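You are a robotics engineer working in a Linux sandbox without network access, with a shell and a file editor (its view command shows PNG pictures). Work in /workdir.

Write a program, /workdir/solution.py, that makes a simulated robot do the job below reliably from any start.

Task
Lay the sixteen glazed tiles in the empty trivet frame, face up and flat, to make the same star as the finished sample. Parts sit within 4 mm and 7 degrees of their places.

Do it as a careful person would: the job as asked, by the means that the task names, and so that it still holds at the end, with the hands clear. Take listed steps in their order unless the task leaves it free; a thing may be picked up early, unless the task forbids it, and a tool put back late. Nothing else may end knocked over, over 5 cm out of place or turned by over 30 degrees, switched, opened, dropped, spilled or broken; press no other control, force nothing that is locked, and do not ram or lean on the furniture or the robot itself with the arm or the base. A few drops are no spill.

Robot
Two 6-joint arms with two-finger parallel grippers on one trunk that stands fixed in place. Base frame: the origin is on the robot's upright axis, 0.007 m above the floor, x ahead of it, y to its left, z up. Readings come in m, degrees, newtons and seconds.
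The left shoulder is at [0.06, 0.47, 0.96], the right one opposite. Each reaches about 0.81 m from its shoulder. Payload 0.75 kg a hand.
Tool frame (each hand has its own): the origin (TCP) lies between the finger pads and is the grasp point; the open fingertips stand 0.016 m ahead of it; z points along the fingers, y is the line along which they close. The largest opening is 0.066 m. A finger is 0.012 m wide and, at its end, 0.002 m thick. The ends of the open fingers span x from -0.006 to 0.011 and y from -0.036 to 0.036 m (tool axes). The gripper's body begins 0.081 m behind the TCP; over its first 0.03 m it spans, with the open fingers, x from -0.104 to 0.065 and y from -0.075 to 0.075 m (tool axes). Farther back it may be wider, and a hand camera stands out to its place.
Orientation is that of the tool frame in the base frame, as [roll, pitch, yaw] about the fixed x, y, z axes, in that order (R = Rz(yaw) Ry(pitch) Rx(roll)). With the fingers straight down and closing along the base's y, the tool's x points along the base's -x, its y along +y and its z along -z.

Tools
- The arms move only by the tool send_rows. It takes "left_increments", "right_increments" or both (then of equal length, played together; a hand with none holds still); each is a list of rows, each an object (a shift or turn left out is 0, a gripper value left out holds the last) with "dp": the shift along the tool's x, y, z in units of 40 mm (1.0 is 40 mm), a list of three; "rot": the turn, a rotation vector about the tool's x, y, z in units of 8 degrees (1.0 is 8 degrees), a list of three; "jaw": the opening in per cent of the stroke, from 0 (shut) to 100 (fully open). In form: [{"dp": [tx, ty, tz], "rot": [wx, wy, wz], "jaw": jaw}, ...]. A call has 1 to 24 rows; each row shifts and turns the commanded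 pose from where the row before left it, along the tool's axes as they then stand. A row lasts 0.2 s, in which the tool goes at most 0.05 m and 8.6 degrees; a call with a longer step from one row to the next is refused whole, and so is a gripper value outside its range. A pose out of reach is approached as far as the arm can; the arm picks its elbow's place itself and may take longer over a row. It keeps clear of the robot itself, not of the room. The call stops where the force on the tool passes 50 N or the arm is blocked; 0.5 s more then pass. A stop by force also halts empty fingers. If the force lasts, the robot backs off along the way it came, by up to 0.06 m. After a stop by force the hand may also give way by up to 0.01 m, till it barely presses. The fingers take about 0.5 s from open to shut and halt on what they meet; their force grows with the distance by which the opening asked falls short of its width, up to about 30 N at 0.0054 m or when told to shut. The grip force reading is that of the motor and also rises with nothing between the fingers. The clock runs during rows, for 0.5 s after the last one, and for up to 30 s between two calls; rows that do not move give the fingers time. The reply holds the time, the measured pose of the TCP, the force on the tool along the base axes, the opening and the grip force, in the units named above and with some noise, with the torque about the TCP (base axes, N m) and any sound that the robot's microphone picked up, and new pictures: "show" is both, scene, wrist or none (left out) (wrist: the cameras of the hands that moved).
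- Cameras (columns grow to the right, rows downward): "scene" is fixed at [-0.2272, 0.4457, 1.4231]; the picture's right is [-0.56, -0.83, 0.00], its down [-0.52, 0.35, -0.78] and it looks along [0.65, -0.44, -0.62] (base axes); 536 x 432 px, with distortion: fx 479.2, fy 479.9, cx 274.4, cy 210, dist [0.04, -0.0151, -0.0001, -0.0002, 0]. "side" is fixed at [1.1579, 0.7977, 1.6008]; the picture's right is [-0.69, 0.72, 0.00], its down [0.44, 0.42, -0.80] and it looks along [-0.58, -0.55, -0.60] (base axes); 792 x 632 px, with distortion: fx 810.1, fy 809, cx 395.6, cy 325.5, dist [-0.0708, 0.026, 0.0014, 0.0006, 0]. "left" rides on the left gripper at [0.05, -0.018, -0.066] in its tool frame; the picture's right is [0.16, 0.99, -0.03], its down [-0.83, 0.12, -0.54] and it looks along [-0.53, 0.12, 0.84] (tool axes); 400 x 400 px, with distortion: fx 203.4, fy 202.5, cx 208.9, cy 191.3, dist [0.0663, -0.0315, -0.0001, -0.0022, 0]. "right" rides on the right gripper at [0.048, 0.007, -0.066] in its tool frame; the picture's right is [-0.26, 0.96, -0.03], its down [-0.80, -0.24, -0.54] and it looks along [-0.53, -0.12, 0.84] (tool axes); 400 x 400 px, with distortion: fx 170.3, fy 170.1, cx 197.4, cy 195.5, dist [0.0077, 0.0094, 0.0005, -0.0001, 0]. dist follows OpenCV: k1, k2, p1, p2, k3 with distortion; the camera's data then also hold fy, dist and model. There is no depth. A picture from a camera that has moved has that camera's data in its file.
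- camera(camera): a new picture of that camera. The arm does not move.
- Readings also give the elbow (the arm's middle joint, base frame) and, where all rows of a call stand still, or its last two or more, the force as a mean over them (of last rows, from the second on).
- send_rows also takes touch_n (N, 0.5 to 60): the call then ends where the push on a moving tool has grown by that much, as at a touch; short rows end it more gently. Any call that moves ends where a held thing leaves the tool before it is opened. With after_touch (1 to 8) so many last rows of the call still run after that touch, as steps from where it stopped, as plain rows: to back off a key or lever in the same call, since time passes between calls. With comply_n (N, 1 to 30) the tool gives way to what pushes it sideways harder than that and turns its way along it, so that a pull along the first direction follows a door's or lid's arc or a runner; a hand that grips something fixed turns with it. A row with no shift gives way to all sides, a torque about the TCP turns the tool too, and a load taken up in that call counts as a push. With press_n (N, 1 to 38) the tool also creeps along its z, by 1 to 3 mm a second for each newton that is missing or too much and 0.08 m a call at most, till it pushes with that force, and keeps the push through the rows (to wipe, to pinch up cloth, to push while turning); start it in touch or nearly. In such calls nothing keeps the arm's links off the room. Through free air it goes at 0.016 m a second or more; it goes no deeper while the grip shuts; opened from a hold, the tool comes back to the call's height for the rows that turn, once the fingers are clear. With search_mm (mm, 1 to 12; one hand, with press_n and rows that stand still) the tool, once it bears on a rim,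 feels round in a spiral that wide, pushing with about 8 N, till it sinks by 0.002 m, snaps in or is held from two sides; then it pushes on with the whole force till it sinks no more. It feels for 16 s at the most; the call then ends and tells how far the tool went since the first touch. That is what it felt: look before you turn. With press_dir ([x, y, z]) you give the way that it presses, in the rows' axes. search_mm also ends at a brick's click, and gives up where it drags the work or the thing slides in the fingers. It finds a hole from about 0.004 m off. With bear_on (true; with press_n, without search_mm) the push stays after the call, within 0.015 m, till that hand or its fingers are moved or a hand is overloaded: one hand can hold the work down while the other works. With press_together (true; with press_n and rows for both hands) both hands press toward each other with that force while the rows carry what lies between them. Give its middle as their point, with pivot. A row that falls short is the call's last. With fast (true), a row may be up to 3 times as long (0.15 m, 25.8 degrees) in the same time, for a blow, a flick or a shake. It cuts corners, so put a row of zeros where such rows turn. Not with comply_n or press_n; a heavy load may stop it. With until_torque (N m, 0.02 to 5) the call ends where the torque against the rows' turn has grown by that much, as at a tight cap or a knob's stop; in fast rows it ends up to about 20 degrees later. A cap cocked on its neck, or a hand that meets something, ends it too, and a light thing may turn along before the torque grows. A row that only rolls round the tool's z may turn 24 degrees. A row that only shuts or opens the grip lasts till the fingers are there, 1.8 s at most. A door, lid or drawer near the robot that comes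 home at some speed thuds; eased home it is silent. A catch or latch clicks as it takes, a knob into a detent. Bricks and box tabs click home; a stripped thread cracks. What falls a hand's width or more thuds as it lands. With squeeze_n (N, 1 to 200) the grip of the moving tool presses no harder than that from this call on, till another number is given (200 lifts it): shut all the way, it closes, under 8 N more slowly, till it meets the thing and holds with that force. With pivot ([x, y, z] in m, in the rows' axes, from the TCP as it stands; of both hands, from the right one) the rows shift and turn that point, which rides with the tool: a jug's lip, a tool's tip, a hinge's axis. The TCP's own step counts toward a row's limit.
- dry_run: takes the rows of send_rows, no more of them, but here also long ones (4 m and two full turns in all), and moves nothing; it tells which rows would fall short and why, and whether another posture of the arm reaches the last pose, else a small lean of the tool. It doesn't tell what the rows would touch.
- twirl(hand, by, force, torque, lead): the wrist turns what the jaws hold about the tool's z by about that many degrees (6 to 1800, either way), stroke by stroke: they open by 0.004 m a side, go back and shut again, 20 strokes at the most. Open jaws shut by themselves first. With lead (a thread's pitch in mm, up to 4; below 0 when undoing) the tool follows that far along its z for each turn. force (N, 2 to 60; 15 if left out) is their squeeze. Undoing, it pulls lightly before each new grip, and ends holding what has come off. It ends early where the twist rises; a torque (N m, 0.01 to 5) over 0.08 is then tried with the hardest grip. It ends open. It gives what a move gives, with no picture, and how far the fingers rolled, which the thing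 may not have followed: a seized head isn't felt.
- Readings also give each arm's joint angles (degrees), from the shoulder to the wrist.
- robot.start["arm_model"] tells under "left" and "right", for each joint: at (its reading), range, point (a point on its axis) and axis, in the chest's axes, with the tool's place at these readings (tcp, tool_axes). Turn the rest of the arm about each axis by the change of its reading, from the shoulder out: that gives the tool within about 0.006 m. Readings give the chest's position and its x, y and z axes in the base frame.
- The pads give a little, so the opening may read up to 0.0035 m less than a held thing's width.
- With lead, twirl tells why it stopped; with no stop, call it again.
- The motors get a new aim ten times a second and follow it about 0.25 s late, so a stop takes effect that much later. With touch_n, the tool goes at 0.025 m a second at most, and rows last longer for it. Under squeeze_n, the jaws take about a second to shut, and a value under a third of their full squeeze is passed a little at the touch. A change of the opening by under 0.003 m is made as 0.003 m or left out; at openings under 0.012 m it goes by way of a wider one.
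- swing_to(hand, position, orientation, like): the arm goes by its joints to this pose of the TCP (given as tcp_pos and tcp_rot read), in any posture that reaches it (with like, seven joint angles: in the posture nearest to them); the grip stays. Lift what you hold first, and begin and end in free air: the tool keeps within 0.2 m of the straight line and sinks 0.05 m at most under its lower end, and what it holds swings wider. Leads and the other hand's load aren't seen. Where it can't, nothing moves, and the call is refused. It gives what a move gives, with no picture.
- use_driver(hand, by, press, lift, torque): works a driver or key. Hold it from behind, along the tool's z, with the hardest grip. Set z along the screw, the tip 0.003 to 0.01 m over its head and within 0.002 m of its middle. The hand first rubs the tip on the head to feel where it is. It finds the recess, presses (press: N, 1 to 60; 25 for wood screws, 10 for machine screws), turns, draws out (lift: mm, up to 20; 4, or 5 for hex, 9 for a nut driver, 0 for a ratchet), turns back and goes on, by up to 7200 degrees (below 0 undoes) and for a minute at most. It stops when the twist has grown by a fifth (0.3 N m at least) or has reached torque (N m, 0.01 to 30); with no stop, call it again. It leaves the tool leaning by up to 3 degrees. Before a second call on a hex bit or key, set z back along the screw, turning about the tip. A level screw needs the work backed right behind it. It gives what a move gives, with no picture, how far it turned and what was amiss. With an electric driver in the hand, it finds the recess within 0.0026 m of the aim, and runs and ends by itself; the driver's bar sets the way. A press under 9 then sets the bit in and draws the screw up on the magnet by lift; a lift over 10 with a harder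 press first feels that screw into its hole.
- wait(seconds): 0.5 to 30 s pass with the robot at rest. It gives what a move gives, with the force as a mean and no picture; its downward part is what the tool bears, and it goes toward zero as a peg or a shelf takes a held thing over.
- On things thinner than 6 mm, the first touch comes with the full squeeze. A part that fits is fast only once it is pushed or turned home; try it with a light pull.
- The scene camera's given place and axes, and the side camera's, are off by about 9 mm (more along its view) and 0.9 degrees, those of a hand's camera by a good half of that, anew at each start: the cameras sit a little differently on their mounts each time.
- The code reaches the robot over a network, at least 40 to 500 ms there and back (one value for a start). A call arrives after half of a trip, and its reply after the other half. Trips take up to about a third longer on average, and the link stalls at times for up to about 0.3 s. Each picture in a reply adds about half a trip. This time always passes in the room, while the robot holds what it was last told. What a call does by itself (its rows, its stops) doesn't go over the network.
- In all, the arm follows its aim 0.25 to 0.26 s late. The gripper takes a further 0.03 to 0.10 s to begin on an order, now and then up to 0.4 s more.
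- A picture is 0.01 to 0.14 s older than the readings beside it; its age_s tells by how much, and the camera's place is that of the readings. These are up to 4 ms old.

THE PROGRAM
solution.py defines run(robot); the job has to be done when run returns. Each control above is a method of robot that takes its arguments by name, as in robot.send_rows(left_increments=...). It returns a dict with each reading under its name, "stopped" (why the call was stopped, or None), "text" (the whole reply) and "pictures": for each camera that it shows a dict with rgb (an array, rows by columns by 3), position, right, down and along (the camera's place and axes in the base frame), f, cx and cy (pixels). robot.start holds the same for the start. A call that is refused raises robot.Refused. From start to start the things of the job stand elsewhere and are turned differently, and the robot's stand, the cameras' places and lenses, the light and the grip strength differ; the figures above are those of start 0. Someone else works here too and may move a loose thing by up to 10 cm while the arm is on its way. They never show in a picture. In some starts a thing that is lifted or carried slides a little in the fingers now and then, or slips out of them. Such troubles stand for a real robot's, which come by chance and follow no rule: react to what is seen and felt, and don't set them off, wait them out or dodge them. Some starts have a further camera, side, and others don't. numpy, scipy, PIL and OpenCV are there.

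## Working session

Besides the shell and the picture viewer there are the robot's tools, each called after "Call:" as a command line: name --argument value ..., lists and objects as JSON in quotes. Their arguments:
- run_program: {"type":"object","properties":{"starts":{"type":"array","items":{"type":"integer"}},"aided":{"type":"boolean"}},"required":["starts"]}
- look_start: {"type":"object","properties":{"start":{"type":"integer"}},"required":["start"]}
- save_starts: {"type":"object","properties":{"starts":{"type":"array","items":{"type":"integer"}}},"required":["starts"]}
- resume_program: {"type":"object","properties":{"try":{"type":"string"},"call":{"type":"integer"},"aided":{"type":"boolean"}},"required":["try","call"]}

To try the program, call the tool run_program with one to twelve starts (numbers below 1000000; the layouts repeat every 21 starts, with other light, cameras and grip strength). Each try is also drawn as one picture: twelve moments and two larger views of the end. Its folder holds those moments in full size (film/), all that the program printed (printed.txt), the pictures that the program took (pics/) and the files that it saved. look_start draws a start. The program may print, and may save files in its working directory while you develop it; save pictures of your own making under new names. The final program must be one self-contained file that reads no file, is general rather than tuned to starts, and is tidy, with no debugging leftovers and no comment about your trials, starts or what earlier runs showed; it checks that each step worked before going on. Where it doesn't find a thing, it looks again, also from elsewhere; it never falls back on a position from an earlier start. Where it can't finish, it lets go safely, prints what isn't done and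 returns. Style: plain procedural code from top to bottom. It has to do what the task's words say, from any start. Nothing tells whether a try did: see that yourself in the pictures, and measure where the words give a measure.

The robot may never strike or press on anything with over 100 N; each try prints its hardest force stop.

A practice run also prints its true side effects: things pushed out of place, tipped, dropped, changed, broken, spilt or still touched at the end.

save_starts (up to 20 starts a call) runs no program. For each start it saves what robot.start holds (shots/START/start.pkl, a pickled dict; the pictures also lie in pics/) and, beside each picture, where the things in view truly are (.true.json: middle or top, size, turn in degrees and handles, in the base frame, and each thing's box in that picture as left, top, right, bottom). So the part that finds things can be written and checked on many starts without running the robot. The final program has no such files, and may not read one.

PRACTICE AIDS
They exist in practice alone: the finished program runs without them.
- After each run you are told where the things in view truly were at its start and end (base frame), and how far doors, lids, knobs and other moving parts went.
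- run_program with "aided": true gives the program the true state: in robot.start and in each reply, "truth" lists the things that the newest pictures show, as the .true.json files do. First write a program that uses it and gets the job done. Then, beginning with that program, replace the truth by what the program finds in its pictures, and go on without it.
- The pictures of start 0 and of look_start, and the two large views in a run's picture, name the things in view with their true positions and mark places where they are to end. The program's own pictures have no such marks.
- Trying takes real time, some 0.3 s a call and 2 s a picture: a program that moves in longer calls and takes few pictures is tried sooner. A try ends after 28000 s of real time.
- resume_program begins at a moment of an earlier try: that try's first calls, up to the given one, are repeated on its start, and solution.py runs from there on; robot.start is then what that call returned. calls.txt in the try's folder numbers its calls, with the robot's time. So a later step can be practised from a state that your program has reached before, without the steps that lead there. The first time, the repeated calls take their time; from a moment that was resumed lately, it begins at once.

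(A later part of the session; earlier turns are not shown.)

View /workdir/v/z.png

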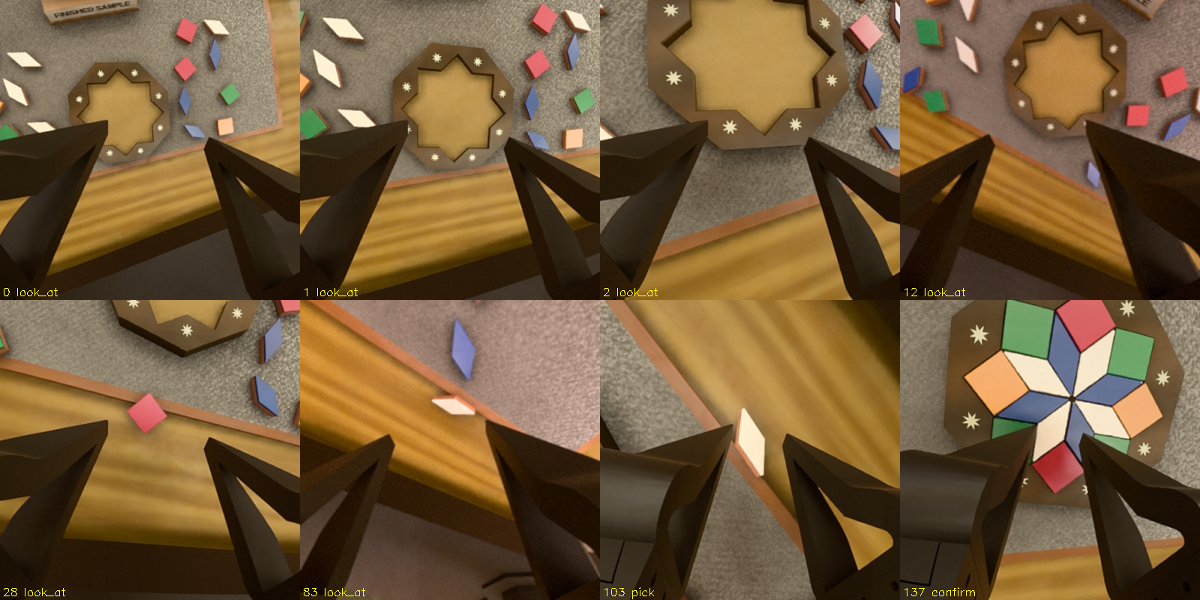

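```bash
cd /workdir && ls && cat mk.sh && wc -l src/*.py && cat src/d_plan.py
```

```text
Ts7.pkl
X.pkl
__pycache__
a.pkl
b.pkl
col.pkl
dev.py
dev_old.py
e.py
ed.py
ev.sh
ev2.sh
exp
geo.py
kin.pkl
ld.py
mk.sh
mo.py
mock.py
mont.py
o1.txt
o2.txt
pics
runs
samples.pkl
shots
solution.py
src
start0
t1.py
t10.py
t11.py
t12.py
t13.py
t14.py
t15.py
t16.py
t17.py
t18.py
t19.py
t2.py
t20.py
t21.py
t22.py
t23.py
t24.py
t25.py
t26.py
t27.py
t28.py
t29.py
t3.py
t30.py
t31.py
t32.py
t33.py
t34.py
t35.py
t36.py
t37.py
t38.py
t39.py
t4.py
t40.py
t41.py
t42.py
t43.py
t44.py
t45.py
t46.py
t47.py
t48.py
t49.py
t5.py
t50.py
t51.py
t52.py
t53.py
t54.py
t55.py
t56.py
t57.py
t58.py
t59.py
t6.py
t60.py
t61.py
t62.py
t63.py
t64.py
t65.py
t7.py
t8.py
t9.py
v
vis.py
xp.sh
#!/bin/bash
cd /workdir
if [ "$1" = final ]; then cat src/[a-y]_*.py | grep -v '#DBG' > solution.py; else cat src/[a-z]_*.py > solution.py; fi
cat src/[a-z]_*.py > dev.py
python3 -m py_compile solution.py && wc -l solution.py
  449 src/a_base.py
  385 src/b_vision.py
  193 src/c_survey.py
  357 src/d_plan.py
  399 src/e_act.py
   38 src/z_dev.py
 1821 total
# ---------------------------------------------------------------------------- choosing moves

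TILTS = (12, 18, 24, 30, 34, 38, 42)
# At the edge of reach a tile may be let go leaning a little, and a square may be set down
# inward and askew, to be pushed home afterwards.  Each entry is a cost and a motion.
LEANS = [(0, np.eye(4))] + [
    (lean / 2, raised(motion([0, 0, 0, *lean * about_z(axis)[0]]), -0.008) @ level((0, 0, 0.008)))
    for lean, axis in product((2, 4, 6, 8), range(0, 360, 45))]
SHORTFALLS = [(2.2 + 100 * inward, level((-inward, 0, 0), askew))
              for inward, askew in product((0.004, 0.012, 0.022, 0.035), (0, 6, -6))]
# Places where a tile can wait, ahead of the frame's middle and to its left.
SPOTS = [(-0.2, 0), (-0.2, 0.09), (-0.2, -0.09), (-0.2, 0.18), (-0.2, -0.18),
         *product((-0.1, 0, 0.1), (0.19, -0.19, 0.27, -0.27))]
# A tile whose grip would cost more than this is first drawn to a better place.
AWKWARD = 3
# Pushing: the free way before the touch, and how far the fingers yield sideways.
RUN_UP = 0.0035
SIDE_GIVE = 0.0014
# Drawing: how far from its edge a tile is pressed, and how far off its middle it can be pinched.
TIPPING_MARGIN = 0.0115
GRIP_PLAY = {"square": 0.014, "diamond": 0.0045}


def bench():
    """Level axes on the mat under the sample's middle, with x pointing away from the robot."""
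    return level([*job["sample"][:2, 3], mat_height()], bearing(-job["sample"][:, 2]))


def sample_gap(points):
    """How far points lie from the sample and its stand."""
    x, y, z = apply(inv(bench()), points).T
    return np.max([-x - 0.09 + 0.4 * z, np.abs(y) - 0.135, z - 0.26], 0)


def in_work_area(pose):
    return (apart(pose, job["frame"]) < WORK_RADIUS and -0.02 < pose[2, 3] - mat_height() < 0.06
            and sample_gap(pose[:3, 3]) > 0)


def body_clearance(pose):
    """The gap between the gripper's body and the work, the sample or the robot's platform."""
    points = apply(pose, BODY)
    places = np.reshape([tile["pose"][:2, 3] for tile in job["loose"]], (-1, 1, 2))
    by_tile = np.any(norm(points[:, :2] - places, axis=2) < 0.07, 0)
    by_frame = norm(points[:, :2] - job["frame"][:2, 3], axis=1) < sized(FRAME_RADIUS) + 0.015
    floor = mat_height() + sized(np.where(by_frame, FRAME_HEIGHT + PROUD, THICKNESS * by_tile))
    gaps = [points[:, 2] - floor,
            np.maximum(points[:, 0] - PLATFORM_FRONT, points[:, 2] - PLATFORM_TOP),
            np.maximum(pose[0, 3] - PLATFORM_FRONT, pose[2, 3] - PLATFORM_TOP) - 0.035]
    if job["sample"] is not None:
        gaps.append(sample_gap(np.vstack([points, apply(pose, PINCH)])))
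    return min(gap.min() for gap in gaps)


def free_gap(points, ignored=None):
    """The least distance from these points to the frame's rim or to a tile."""
    x, y, z = apply(inv(job["frame"]), points).T
    recess = [sized(PITCH) * (1 + np.sqrt(0.5)) - np.abs(about_z(yaw)[:2, :2] @ [x, y]).max(0)
              for yaw in (22.5, 67.5)]
    gaps = [np.max([np.hypot(x, y) - sized(FRAME_RADIUS), z, *recess], 0)]
    for tile in known_tiles():
        if tile is not ignored and norm(tile["pose"][:3, 3] - points[0]) < 0.14:
            gaps.append(np.maximum(outside(tile, points), apply(inv(tile["pose"]), points)[:, 2]))
    return np.min(gaps)


def strain(arm, pose, caution=1.0):
    """How awkward a pose near the table is for an arm: infinite where it cannot be taken."""
    joints, margin = joints_for(arm, pose), caution * JOINT_MARGIN
    if not (within_limits(arm, joints, margin)
            and within_limits(arm, joints_for(arm, raised(pose, HOVER)), margin)):
        return np.inf
    gap = body_clearance(pose)
    if gap < caution * 0.005:
        return np.inf
    nearness = [0.7 / leeway(arm, joints)[1], 20 / (joints[2] - 11), 12 / joints[4], 0.01 / gap]
    setbacks = sum(norm((pose - old)[:2, 3]) < 0.01 and norm(pose - old) < 0.25
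                   for old in job["setbacks"])
    return np.sum(np.square(nearness)) + setbacks


def dipping(heading, tilt):
    """The tool's pose with the fingertips at the depth of a grip under the origin."""
    axes = leaning(heading, tilt)
    return rigid(axes, [*-(axes @ PINCH)[:2], -GRIP_DEPTH - (FINGER_TIP @ axes[2]).min()])


def side_headings(shape):
    angle = HALF_ANGLE[shape]
    return angle, -angle, 180 + angle, 180 - angle


def grips(shape):
    """Tool poses, in a tile's axes, that pinch the upper half of two opposite sides."""
    return [dipping(heading, tilt) for tilt, heading in product(TILTS, side_headings(shape))]


def open_width(tile):
    return sized(WIDTH[tile["shape"]]) + 0.008


def best_pick(arm, tile, pose, grip, caution=1.0):
    """The cost and the tool's pose for taking or leaving a tile at `pose`, if need be askew."""
    for askew in (0, 6, -6):
        tool = pose @ level((0, 0, 0), askew) @ grip
        cost = strain(arm, tool, caution)
        if cost < np.inf:
            gap = free_gap(apply(tool, finger_ends(open_width(tile))), tile)
            return cost + 0.5 * abs(askew) + 1500 * max(0.003 - gap, 0), tool
    return np.inf, None


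def hemmed_in(slot):
    return any((slot + turn) % 16 in job["laid"] for turn in (1, -1))


def brink(slot):
    """The height of the rim or of the tiles round a slot, over that of a laid tile."""
    return -sized(PROUD) if slot % 2 and not hemmed_in(slot) else 0.0


def slot_targets(arm, slot, grip, caution, thorough=True):
    """The ways to let a tile go in a slot, as (cost, its pose), with the fingertips clear."""
    shape, targets = slot_shape(slot), []
    options = [option for option in LEANS if option[0] * caution < 2.2]
    if brink(slot) < 0:
        options = sorted(options + SHORTFALLS, key=lambda option: option[0])
    home, tips = job["frame"] @ slot_pose(slot), apply(grip, finger_ends(sized(WIDTH[shape])))
    for symmetry in symmetries(shape):
        if norm(apply(home @ symmetry @ grip, np.array([0, 0, -HAND])) - arm["shoulder"]) > 0.65:
            continue
        for extra, change in options:
            pose = home @ change @ symmetry
            pose = raised(pose, home[2, 3] + brink(slot) + 0.0033 - apply(pose, tips)[:, 2].min())
            cost = extra + strain(arm, pose @ grip, caution)
            if cost < np.inf:
                targets.append((cost, pose))
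                if not thorough:
                    break
    return targets


def free_spots(tile):
    """For each place where a tile can wait, the poses in which it has room there."""
    for ahead, aside in SPOTS:
        spot = job["frame"][:3, 3] + bench()[:3, :3] @ [ahead, aside, 0]
        poses = [level([*spot[:2], mat_height() + sized(THICKNESS)], yaw)
                 for yaw in range(0, 360, 15)]
        yield [pose for pose in poses if free_gap(apply(pose, girth(tile["shape"])), tile) > 0.015]


def carrying(pose, grip):
    """The tool's pose when a tile that belongs at `pose` hangs just clear of everything."""
    top = max(job["frame"][2, 3] + sized(PROUD + THICKNESS), pose[2, 3]) + 0.012
    return raised(pose, top + slope(pose) / 2000 - pose[2, 3]) @ grip


def cheapest(moves):
    return min(filter(None, moves), key=lambda move: move["cost"], default=None)


def best_move(ways, pose, picks, targets):
    """The cheapest of the (arm, grip) ways to bring a tile from `pose` to a target, or None."""
    moves = [{"cost": first + second, "arm": arm, "grip": grip, "target": target}
             for (arm, grip), first, options in zip(ways, picks, targets)
             for second, target in options if first + second < np.inf]
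    for move in sorted(moves, key=lambda move: move["cost"]):
        if route(move["arm"], carrying(pose, move["grip"]),
                 carrying(move["target"], move["grip"]), 1.0):
            return move
    return None


def ways_to_hold(shape):
    return list(product(job["arms"], grips(shape)))


def pick_costs(tile, pose):
    return [best_pick(arm, tile, pose, grip)[0] for arm, grip in ways_to_hold(tile["shape"])]


def relay_move(tile, picks, targets):
    """A move to a free spot from which one of the arms can bring the tile to its slot."""
    ways, moves = ways_to_hold(tile["shape"]), []
    for poses in free_spots(tile) if min(picks) < np.inf else []:
        for pose in poses:
            costs = pick_costs(tile, pose)
            onward = best_move(ways, pose, costs, targets)
            if onward:
                moves.append(best_move(ways, tile["pose"], picks,
                                       [[(cost + onward["cost"], pose)] for cost in costs]))
        if any(moves):
            break
    return cheapest(moves)


def side_of(shape, pose, side):
    """The ends and the normal of the side that faces a quadrant of a tile's axes."""
    mirror = [*side, 1]
    normal = about_z(90 - HALF_ANGLE[shape])[:, 0] * mirror
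    return apply(pose, corners(shape)[[1, 0]] * mirror), pose[:3, :3] @ normal


def pushed_pose(tile, point, shift):
    """Where a tile slides and turns to when a point of it is pushed by `shift`."""
    lever = np.cross(point - tile["pose"][:3, 3], shift)[2] / norm(shift)
    share = FOOT_RADIUS ** 2 / (FOOT_RADIUS ** 2 + lever ** 2)
    turn = np.degrees(share * norm(shift) * lever / FOOT_RADIUS ** 2)
    return level(share * shift) @ tile["pose"] @ level((0, 0, 0), turn)


def best_push(tile, point, shift):
    """The cheapest way to push a point on a tile's edge with shut fingers, or None."""
    pushes, way = [], shift / norm(shift)
    for turn, tilt in product(range(-180, 180, 15), TILTS):
        tool = dipping(bearing(way) + turn, tilt)
        tips = apply(tool, finger_ends(0))
        tips = tips[tips[:, 2] < 0] * [1, 1, 0]
        touch = level(point - tips[tips @ way > (tips @ way).max() - 0.0003].mean(0)) @ tool
        give = SIDE_GIVE * min(abs(turn), 120) / 90
        start, end = level(-RUN_UP * way) @ touch, level(shift + give * way) @ touch
        for arm in job["arms"]:
            cost = max(strain(arm, start), strain(arm, end)) + max(abs(turn) / 90 - 1, 0)
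            pushes.append({"cost": cost, "arm": arm, "start": start, "end": end, "tile": tile,
                           "target": pushed_pose(tile, point, shift)})
    for push in sorted(pushes, key=lambda push: push["cost"]):
        if push["cost"] < np.inf and free_gap(apply(push["start"], finger_ends(0))) > 0.001:
            return push
    return None


def presses(arm, tile):
    """Poses that set the shut fingertips on a tile's middle or near side, each with a cost."""
    middle = tile["pose"][:3, 3] + [0, 0, GRIP_DEPTH]
    inward = about_z(bearing(arm["shoulder"] - middle))[:, 0]
    return [(200 * offset + tilt / 40 + 4 * tile.get("times_pressed", 0),
             level(middle + offset * inward) @ dipping(heading, tilt))
            for offset in np.arange(-0.004, 0.017, 0.004)
            if outside(tile, middle + (offset + TIPPING_MARGIN) * inward) < 0
            for heading, tilt in product(range(0, 360, 6), TILTS)]


def tugs(tile):
    """Poses that pinch a tile from far off, askew or near one end, each with a cost."""
    shape, options = tile["shape"], []
    for heading, askew, tilt in product(side_headings(shape), range(-18, 19, 3), (42, 45, 48)):
        offset = GRIP_PLAY[shape] - WIDTH[shape] / 2 * np.tan(np.radians(abs(askew)))
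        grip = level((0, 0, 0), heading) @ level((-offset, 0, 0)) @ dipping(askew, tilt)
        options.append((4 + abs(askew) / 6, tile["pose"] @ grip))
    return options


def drag_holds(tile, caution):
    """The handiest ways to get hold of a tile so as to draw it along."""
    holds = []
    for arm, pinch in product(job["arms"], (False, True)):
        for extra, tool in tugs(tile) if pinch else presses(arm, tile):
            cost = extra + strain(arm, tool, caution)
            if cost < np.inf and not (pinch and free_gap(apply(tool, finger_ends(STROKE))) < 0.002):
                holds.append({"cost": cost, "arm": arm, "start": tool, "pinch": pinch})
    return sorted(holds, key=lambda hold: hold["cost"])[:12]


def best_drag(tile, shifts, caution=1.0):
    """The cheapest way to draw a tile along by one of the (cost, shift) pairs, or None."""
    drags = []
    for hold, (cost, shift) in product(drag_holds(tile, caution) if shifts else [], shifts):
        end = level(shift) @ hold["start"]
        cost += hold["cost"] + strain(hold["arm"], end, caution)
        if cost < np.inf and route(hold["arm"], hold["start"], end, 1.0):
            drags.append(dict(hold, cost=cost, end=end, tile=tile, slot=None,
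                              target=level(shift) @ tile["pose"]))
    return cheapest(drags)


def freeing_drag(tile, caution):
    """A way to draw a loose tile to where it is easy to grip, or None."""
    for length in (0.02, 0.04, 0.06, 0.085, 0.11):
        shifts = []
        for shift in (about_z(heading)[:, 0] * length for heading in range(0, 360, 20)):
            poses = [level(share * shift) @ tile["pose"] for share in (0.25, 0.5, 0.75, 1)]
            if min(free_gap(apply(pose, girth(tile["shape"])), tile) for pose in poses) > -0.001:
                shifts.append((min(pick_costs(tile, poses[-1])), shift))
        drag = best_drag(tile, [option for option in shifts if option[0] < AWKWARD / 2], caution)
        if drag:
            return drag
    return None


def straying(slot):
    """How far a laid tile is off its place, as a share of what the job allows."""
    error = inv(slot_pose(slot)) @ job["laid"][slot]
    return max(norm(error[:2, 3]) / ALLOWED_SHIFT, abs(bearing(error[:, 0])) / ALLOWED_TURN)


def seating_push(tolerance):
    """A push on the laid tile that juts farthest into an open slot, or None if none is needed."""
    options = []
    for slot, hand in product(job["laid"], (1, -1)):
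        tile = slot_tile(slot)
        ends, normal = side_of(tile["shape"], tile["pose"], (-1, hand))
        border, across = side_of(tile["shape"], job["frame"] @ slot_pose(slot), (-1, hand))
        juts = (ends - border) @ across
        beyond = (slot + hand * (2 - slot % 2)) % 16
        if juts.max() > tolerance and beyond not in job["laid"] and job["jams"][slot] < 3:
            options.append((juts, slot, tile, ends, normal))
    for juts, slot, tile, ends, normal in sorted(options, key=lambda option: -option[0].max()):
        balance = 0.5 if slot % 2 else 0.15
        ideal = balance + 0.45 * (juts[1] - juts[0]) / max(np.interp(balance, (0, 1), juts), 5e-4)
        shares = np.array([np.clip(ideal, 0.15, 0.8), 0.15, 0.3, 0.5, 0.62, 0.75])
        for share in shares[np.abs(shares - ideal).argsort()]:
            stroke = np.clip(np.interp(share, (0, 1), juts) + 0.0002, 0.0005, 0.012)
            push = best_push(tile, ends[0] + share * (ends[1] - ends[0]), -stroke * normal)
            if push:
                dbg("SEAT", slot, juts * 1000, ideal, share)  #DBG
                return dict(push, slot=slot)
    return None


def next_move(caution):
    """Share the loose tiles out among the open slots and choose what to do first.

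    A tile astray on the frame goes first, then the squares, then the diamonds side by side;
    slots that are hard to reach are filled while there is still room round them.
    """
    slots, tiles = open_slots(), job["loose"]
    targets = [[slot_targets(arm, slot, grip, caution, thorough=False)
                for arm, grip in ways_to_hold(slot_shape(slot))] for slot in slots]
    picks = [pick_costs(tile, tile["pose"]) for tile in tiles]
    costs, moves = np.full((len(slots), len(tiles)), 1000.0), {}
    for (row, slot), (column, tile) in product(enumerate(slots), enumerate(tiles)):
        if kind(tile) == kind(slot_tile(slot)):
            move = best_move(ways_to_hold(tile["shape"]), tile["pose"], picks[column], targets[row])
            moves[row, column], costs[row, column] = move, move["cost"] if move else 12

    def urgency(pair):
        slot = slots[pair[0]]
        if over_frame(tiles[pair[1]]["pose"]):
            return 1000
        hardship = min((cost for own in targets[pair[0]] for cost, _ in own), default=0)
        beside = any((slot + turn) % 16 in job["laid"] for turn in (2, -2))
        return hardship + (100 if slot % 2 else 20 * beside)

    pairs = [pair for pair in zip(*linear_sum_assignment(costs)) if pair in moves]
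    for row, column in sorted(pairs, key=urgency, reverse=True):
        if min(picks[column]) > AWKWARD and job["drags"] < MOST_DRAGS:
            drag = freeing_drag(tiles[column], caution)
            if drag:
                return drag
        if moves[row, column]:
            return dict(moves[row, column], tile=tiles[column], slot=slots[row])
        move = relay_move(tiles[column], picks[column], targets[row])
        if move:
            return dict(move, tile=tiles[column], slot=None)
    return None
```

```bash
cd /workdir && cat src/e_act.py
```

```text
# ---------------------------------------------------------------------------- checking the work

def check_laid(view):
    """Measure the laid tiles anew; gives the slots whose tiles the picture shows lying flat."""
    frame, shown = locate_frame(view), set()
    for slot, known in job["laid"].items() if frame is not None else []:
        pose = see_tile(view, slot_tile(slot), frame @ known)
        if pose is not None:
            note_laid(slot, inv(frame) @ pose)
            shown.add(slot)
    dbg("  laid", " ".join("%d:%.1f,%.1f,%.1f" % (s, *diff(slot_pose(s), job["laid"][s])[[0, 1, 5]]) for s in sorted(shown)))  #DBG
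    return shown


def note_laid(slot, pose):
    flat = level([*pose[:2, 3], sized(PROUD)], bearing(pose[:, 0]))
    job["laid"][slot] = turned_like(slot_shape(slot), flat, slot_pose(slot))


def track_down(tile):
    """Look from several sides for a tile that has left its pose, and note where it lies."""
    dbg("TRACK", kind(tile), tile["pose"][:3, 3])  #DBG
    point = np.r_[tile["pose"][:2, 3], job["frame"][2, 3]]
    arm = min(job["arms"], key=lambda arm: norm(point - arm["shoulder"]))
    views = list(filter(None, (look_at(arm, point, 0.2, turn, tilt)
                               for turn, tilt in ((-55, 30), (-15, 8), (-15, 42)))))
    for view in views:
        check_laid(view)
    pose = find_stray(views, tile, [tile["pose"], raised(tile["pose"], -THICKNESS)])
    if pose is None:
        return False
    for slot in open_slots():
        wanted = slot_tile(slot)
        found = turned_like(tile["shape"], pose, wanted["pose"])
        error, tip = inv(wanted["pose"]) @ found, apply(found, corners(tile["shape"])[0])
        if (kind(wanted) == kind(tile) and slope(error) < 4 and error[2, 3] < 0.0025
                and outside(wanted, tip) < 0.003 and abs(bearing(error[:, 0])) < 12):
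            note_laid(slot, inv(job["frame"]) @ pose)
            return True
    job["loose"].append(dict(tile, pose=pose, off_mat=True))
    return True


def confirm(arm, tile, slot):
    """Check that a tile just left lies as expected, in its slot or loose; else look for it."""
    view = look(arm)
    if slot is None:
        pose = see_tile(view, tile, tile["pose"])
        if pose is not None:
            job["loose"].append(dict(tile, pose=pose))
            return
    else:
        note_laid(slot, inv(job["frame"]) @ tile["pose"])
        if slot in check_laid(view):
            return
        del job["laid"][slot]
    track_down(tile)


def inspect():
    """Find the frame anew and look at every laid tile; True if they all lie where they should."""
    view, pose = search_frame()
    job["frame"] = level([*pose[:2, 3], job["frame"][2, 3]], bearing(pose[:, 0]))
    locate_frame(view)
    before, doubtful = set(job["laid"]), set(job["laid"])
    for view in (view for arm in job["arms"] for view in take_views(arm, FRAME_VIEWS[1:3])):
        doubtful -= check_laid(view)
        if not doubtful:
            break
    for slot in doubtful:
        tile = slot_tile(slot)
        del job["laid"][slot]
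        track_down(tile)
    return before <= set(job["laid"])


def missing_tiles():
    wanted = Counter(kind(slot_tile(slot)) for slot in open_slots())
    return wanted - Counter(map(kind, job["loose"]))


def search_tiles():
    """Look all round for the tiles that the open slots still lack."""
    dbg("SEARCH", missing_tiles())  #DBG
    job["searches"] += 1
    for plans, arm in product((TILE_VIEWS, WIDE_VIEWS, FRAME_VIEWS[:3]), job["arms"]):
        views = []
        for view in take_views(arm, plans):
            note_tiles(view)
            views.append(view)
            if not missing_tiles():
                return
        for shape, colour in missing_tiles():
            tile = {"shape": shape, "colour": colour}
            pose = find_stray(views, tile)
            if pose is not None and track_down(dict(tile, pose=pose)) and not missing_tiles():
                return


# ---------------------------------------------------------------------------- handling tiles

def holding(arm, tile):
    return abs(read_opening(arm) - sized(WIDTH[tile["shape"]])) < 0.006


def see_grip(view, tile, grip):
    """The tool's pose in the held tile's axes, as a picture shows it, or None."""
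    tool, fits = tool_pose(view["arm"], view["joints"]), []
    for pivot in (0, 15, -15, 35, -35) if holding(view["arm"], tile) else ():
        guess = grip @ level(PINCH) @ rigid(about_y(pivot), (0, 0, 0)) @ level(-PINCH)
        change, support = fit_tile(tile, [(view, tool @ inv(guess))],
                                   (0.004, 0.004, 0.0007, 3, 3, 3), (10, 5, 2, 1.5))
        fits.append((support, inv(change) @ guess))
        dbg("  held", pivot, diff(np.eye(4), change), support, job["swell"], job["rms"])  #DBG
        if support > 0.75:
            break
    support, seen = max(fits, key=lambda fit: fit[0], default=(0, None))
    return seen if support > 0.55 else None


def rise(arm):
    tool = tool_now(arm)
    step(arm, raised(tool, np.clip(job["frame"][2, 3] + 0.05 - apply(tool, PINCH)[2], 0, HOVER)))


def release(arm):
    set_opening(arm, read_opening(arm) + 0.0045)
    rise(arm)


def pick(arm, tile, grip):
    """Take hold of a loose tile; gives the tool's pose in the tile's axes, or None."""
    travel(arm, raised(best_pick(arm, tile, tile["pose"], grip)[1], HOVER))
    set_opening(arm, open_width(tile))
    view = look(arm)
    pose = see_tile(view, tile, tile["pose"])
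    if pose is None:
        dbg("  not there", job["support"])  #DBG
        job["setbacks"].append(tool_now(arm))
        forget(tile)
        track_down(tile)
        return None
    dbg("  tile", diff(tile["pose"], pose), job["support"], job["swell"], job["rms"])  #DBG
    tile["pose"], tool = pose, best_pick(arm, tile, pose, grip, 0.3)[1]
    if tool is None:
        return None
    if not lower(arm, tool, GRIP_DEPTH, 0.0012):
        job["setbacks"] += [tool, tool]
        rise(arm)
        note_tiles(look(arm))
        return None
    grip = inv(pose) @ tool_now(arm)
    set_opening(arm, 0)
    dbg("  shut", read_opening(arm) * 1000, sized(WIDTH[tile["shape"]]) * 1000, job["reading"][arm["name"] + "_gripper_force"])  #DBG
    forget(tile)
    return grip


def carry(arm, tile, pose):
    """Take the held tile along the straight way to a tool pose; True if it gets there."""
    poses = route(arm, tool_now(arm), pose)
    for waypoint in poses or []:
        if holding(arm, tile):
            head_for(arm, waypoint)
    come_to_rest()
    return poses is not None and holding(arm, tile)


def nearest_target(arm, grip, targets):
    """The cheapest of the (cost, pose) targets that the held tile can be carried to, or None."""
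    for cost, pose in sorted(targets, key=lambda target: target[0]):
        if cost < np.inf and route(arm, tool_now(arm), carrying(pose, grip)):
            return pose
    return None


def set_down(arm, tile, grip, pose):
    """Leave the held tile at `pose` if that suits, or at a free spot; False if it is lost."""
    spots = [] if over_frame(pose) else [(0, level(pose[:3, 3], bearing(pose[:, 0])))]
    for rank, poses in enumerate(free_spots(tile)):
        spots += [(3 + rank / 10, spot) for spot in poses]
    for _, lean in LEANS:
        tools = [(rank, *best_pick(arm, tile, spot @ lean, grip, 0.2)) for rank, spot in spots]
        pose = nearest_target(arm, grip, [(rank + min(cost, 20), tool @ inv(grip))
                                          for rank, cost, tool in tools if tool is not None])
        if pose is not None:
            break
    else:
        raise Stuck("there is no free place to leave a tile")
    if not carry(arm, tile, carrying(pose, grip)):
        return False
    touch_down(arm, pose @ grip)
    tile = dict(tile, pose=raised(pose, -miss(arm, read_joints(arm), pose @ grip)[2]), off_mat=True)
    dbg("  set down", (tile["pose"] - pose)[2, 3] * 1000, (pose - job["frame"])[:2, 3])  #DBG
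    release(arm)
    confirm(arm, tile, None)
    return True


def insert(arm, tile, grip, slot):
    """Bring the held tile down into its slot and let it go there; False if that fails."""
    for _ in range(4):
        rough = nearest_target(arm, grip, slot_targets(arm, slot, grip, 0.45))
        if rough is None or not carry(arm, tile, carrying(rough, grip)):
            return False
        view = look(arm)
        grip = see_grip(view, tile, grip)
        if grip is None:
            return False
        frame = locate_frame(view, [apply(inv(grip), corners(tile["shape"]))])
        target = nearest_target(arm, grip, slot_targets(arm, slot, grip, 0.3))
        if frame is None or target is None:
            return False
        if norm(target - rough) > 0.3:
            continue
        home, target = frame @ slot_pose(slot), frame @ inv(job["frame"]) @ target
        if lower(arm, target @ grip, sized(THICKNESS) - (target - home)[2, 3], 0.0006):
            grip = see_grip(look(arm), tile, grip)
            if grip is None:
                return False
            pose = tool_now(arm) @ inv(grip)
            heights, planned = (apply(inv(home) @ one, corners(tile["shape"]))[:, 2]
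                                for one in (pose, target))
            dbg("  in", diff(home, pose), "lean %.0f" % slope(inv(home) @ target), heights.max() * 1000)  #DBG
            entered = sized(THICKNESS) + brink(slot) - 0.0015
            if np.all(heights < np.maximum(entered, planned + 0.002)):
                release(arm)
                confirm(arm, dict(tile, pose=pose), slot)
                return True
        dbg("  BLOCKED")  #DBG
        job["setbacks"].append(target @ grip)
        step(arm, carrying(target, grip))
    return False


def move_tile(move):
    """Bring a tile to its slot or to a place of hand-over, and find it again if that fails."""
    arm, tile, slot = move["arm"], move["tile"], move["slot"]
    dbg("MOVE", arm["name"], kind(tile), "slot", slot, "cost", move["cost"], "tilt", 180 - slope(move["grip"]))  #DBG
    felt = grip = pick(arm, tile, move["grip"])
    if felt is None:
        return
    with suppress(Hindered):
        step(arm, carrying(tile["pose"], felt))
        grip = see_grip(look(arm), tile, felt)
        if grip is not None and (set_down(arm, tile, grip, move["target"]) if slot is None
                                 else insert(arm, tile, grip, slot)):
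            return
    dbg("  FAILED", read_opening(arm))  #DBG
    last_held = tool_now(arm) @ inv(felt)
    with suppress(Hindered):
        rise(arm)
    grip = felt if grip is None else grip
    if not (holding(arm, tile) and set_down(arm, tile, grip, tile["pose"])):
        stand_back()
        track_down(dict(tile, pose=last_held))
    job["setbacks"].append(tile["pose"] @ felt)
    inspect()


def drag_tile(drag):
    """Draw a tile along, pinched by one end or with the shut fingertips pressed on its top."""
    arm, tile = drag["arm"], drag["tile"]
    dbg("DRAG", arm["name"], kind(tile), drag["cost"], "tilt", 180 - slope(drag["start"]), (drag["end"] - drag["start"])[:3, 3] * 1000, "pinch" * drag["pinch"])  #DBG
    job["drags"] += 1
    travel(arm, raised(drag["start"], HOVER))
    set_opening(arm, STROKE)
    pose = see_tile(look(arm), tile, tile["pose"])
    forget(tile)
    if pose is not None:
        correction = level((pose - tile["pose"])[:3, 3])
        start, end, tile["pose"] = (correction @ drag[key] for key in ("start", "end", "target"))
        job["setbacks"] += [start, start]
        if drag["pinch"]:
            lower(arm, start, GRIP_DEPTH, 0.002)
            set_opening(arm, 0)
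            slide(arm, raised(start, 0.002), raised(end, 0.002))
            release(arm)
        else:
            tile["times_pressed"] = tile.get("times_pressed", 0) + 1
            set_opening(arm, 0)
            lower(arm, raised(start, 0.002), 0, 0.002)
            creep(arm, raised(start, -0.005))
            slide(arm, raised(start, -0.008), raised(end, -0.008))
            rise(arm)
        set_opening(arm, STROKE)
    confirm(arm, tile, drag["slot"])


def push_tile(push):
    """Push a tile along with shut fingers and see where it has got to."""
    arm, tile, slot, start, end = (push[key] for key in ("arm", "tile", "slot", "start", "end"))
    dbg("PUSH", arm["name"], kind(tile), slot, push["cost"], "tilt", 180 - slope(start), diff(tile["pose"], push["target"]))  #DBG
    travel(arm, raised(start, HOVER))
    set_opening(arm, 0)
    if lower(arm, start, GRIP_DEPTH, 0.0012):
        tile["pose"], length = push["target"], apart(start, end)
        for waypoint in np.linspace(start, end, 2 + int(length / 0.004))[1:-1]:
            creep(arm, waypoint)
        for _ in range(3):
            if creep(arm, end) @ (end - start)[:3, 3] < 0.0005 * length:
                break
        dbg("  pushed", diff(end, tool_now(arm)), _)  #DBG
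        creep(arm, end + (start - end) * RUN_UP / length)
    rise(arm)
    set_opening(arm, STROKE)
    confirm(arm, tile, slot)


def make_room():
    """Push back the laid tiles that jut into an open slot, but do not force one that is jammed."""
    for attempt in range(10):
        push = seating_push(0.0012 + 0.0001 * attempt)
        if not push:
            return
        slot, stroke = push["slot"], apart(push["target"], push["tile"]["pose"])
        before = job["laid"][slot]
        push_tile(push)
        job["jams"][slot] += apart(job["laid"].get(slot, before), before) < 0.3 * stroke


# ---------------------------------------------------------------------------- the whole job

def take_a_turn():
    """Do the next thing that the job needs; True once the star is finished and checked."""
    if not open_slots() and inspect():
        slot = max(job["laid"], key=straying)
        dbg("worst", slot, straying(slot))  #DBG
        if straying(slot) < 0.75 + 0.04 * min(job["drags"], 6):
            return True
        shift = (job["frame"] @ (slot_pose(slot) - job["laid"][slot]))[:3, 3]
        drag = best_drag(slot_tile(slot), [(0, shift)])
        if not drag or job["drags"] > 2 * MOST_DRAGS:
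            raise Stuck("a tile stays too far off its place")
        drag_tile(dict(drag, slot=slot))
        return False
    if missing_tiles() and job["searches"] < MOST_SEARCHES:
        search_tiles()
    move = next_move(1.0) or next_move(0.6)
    if move and "grip" in move:
        move_tile(move)
    elif move:
        drag_tile(move)
    elif job["searches"] < MOST_SEARCHES:
        job["loose"] = []
    elif open_slots():
        raise Stuck("the remaining tiles cannot be found or reached")
    make_room()
    return False


def loaded(arm):
    return job["reading"][arm["name"] + "_gripper_force"] > 10 and 0.008 < read_opening(arm) < 0.06


def stand_back():
    """Set down whatever a hand still holds, and take both hands away from the work."""
    come_to_rest()
    for arm in job["arms"]:
        try:
            if loaded(arm):
                tool = tool_now(arm)
                touch_down(arm, raised(tool, job["frame"][2, 3] - apply(tool, PINCH)[2]))
                release(arm)
            elif not parked(arm):
                rise(arm)
            park(arm)
        except Hindered as trouble:
            print("The %s arm could not be taken back: %s" % (arm["name"], trouble))


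def lay_tiles():
    """Go on turn by turn for as long as the star keeps growing."""
    counts = []
    while len(counts) <= PATIENCE or max(counts[-PATIENCE:]) > max(counts[:-PATIENCE]):
        try:
            if take_a_turn():
                return
        except Hindered:
            stand_back()
            if any(map(loaded, job["arms"])):
                raise
        counts.append(len(job["laid"]))
    raise Stuck("too many moves have failed")


def run(robot):
    try:
        get_ready(robot)
        views = survey()
        read_sample()
        for view in views:
            note_tiles(view)
        dbg("found", len(job["loose"]), missing_tiles())  #DBG
        lay_tiles()
        print("All sixteen tiles are laid.")
    except (Stuck, robot.Refused, ValueError, cv2.error) as trouble:
        print("Not done, with %d of the sixteen tiles laid: %s." % (len(job["laid"]), trouble))
    stand_back()
```

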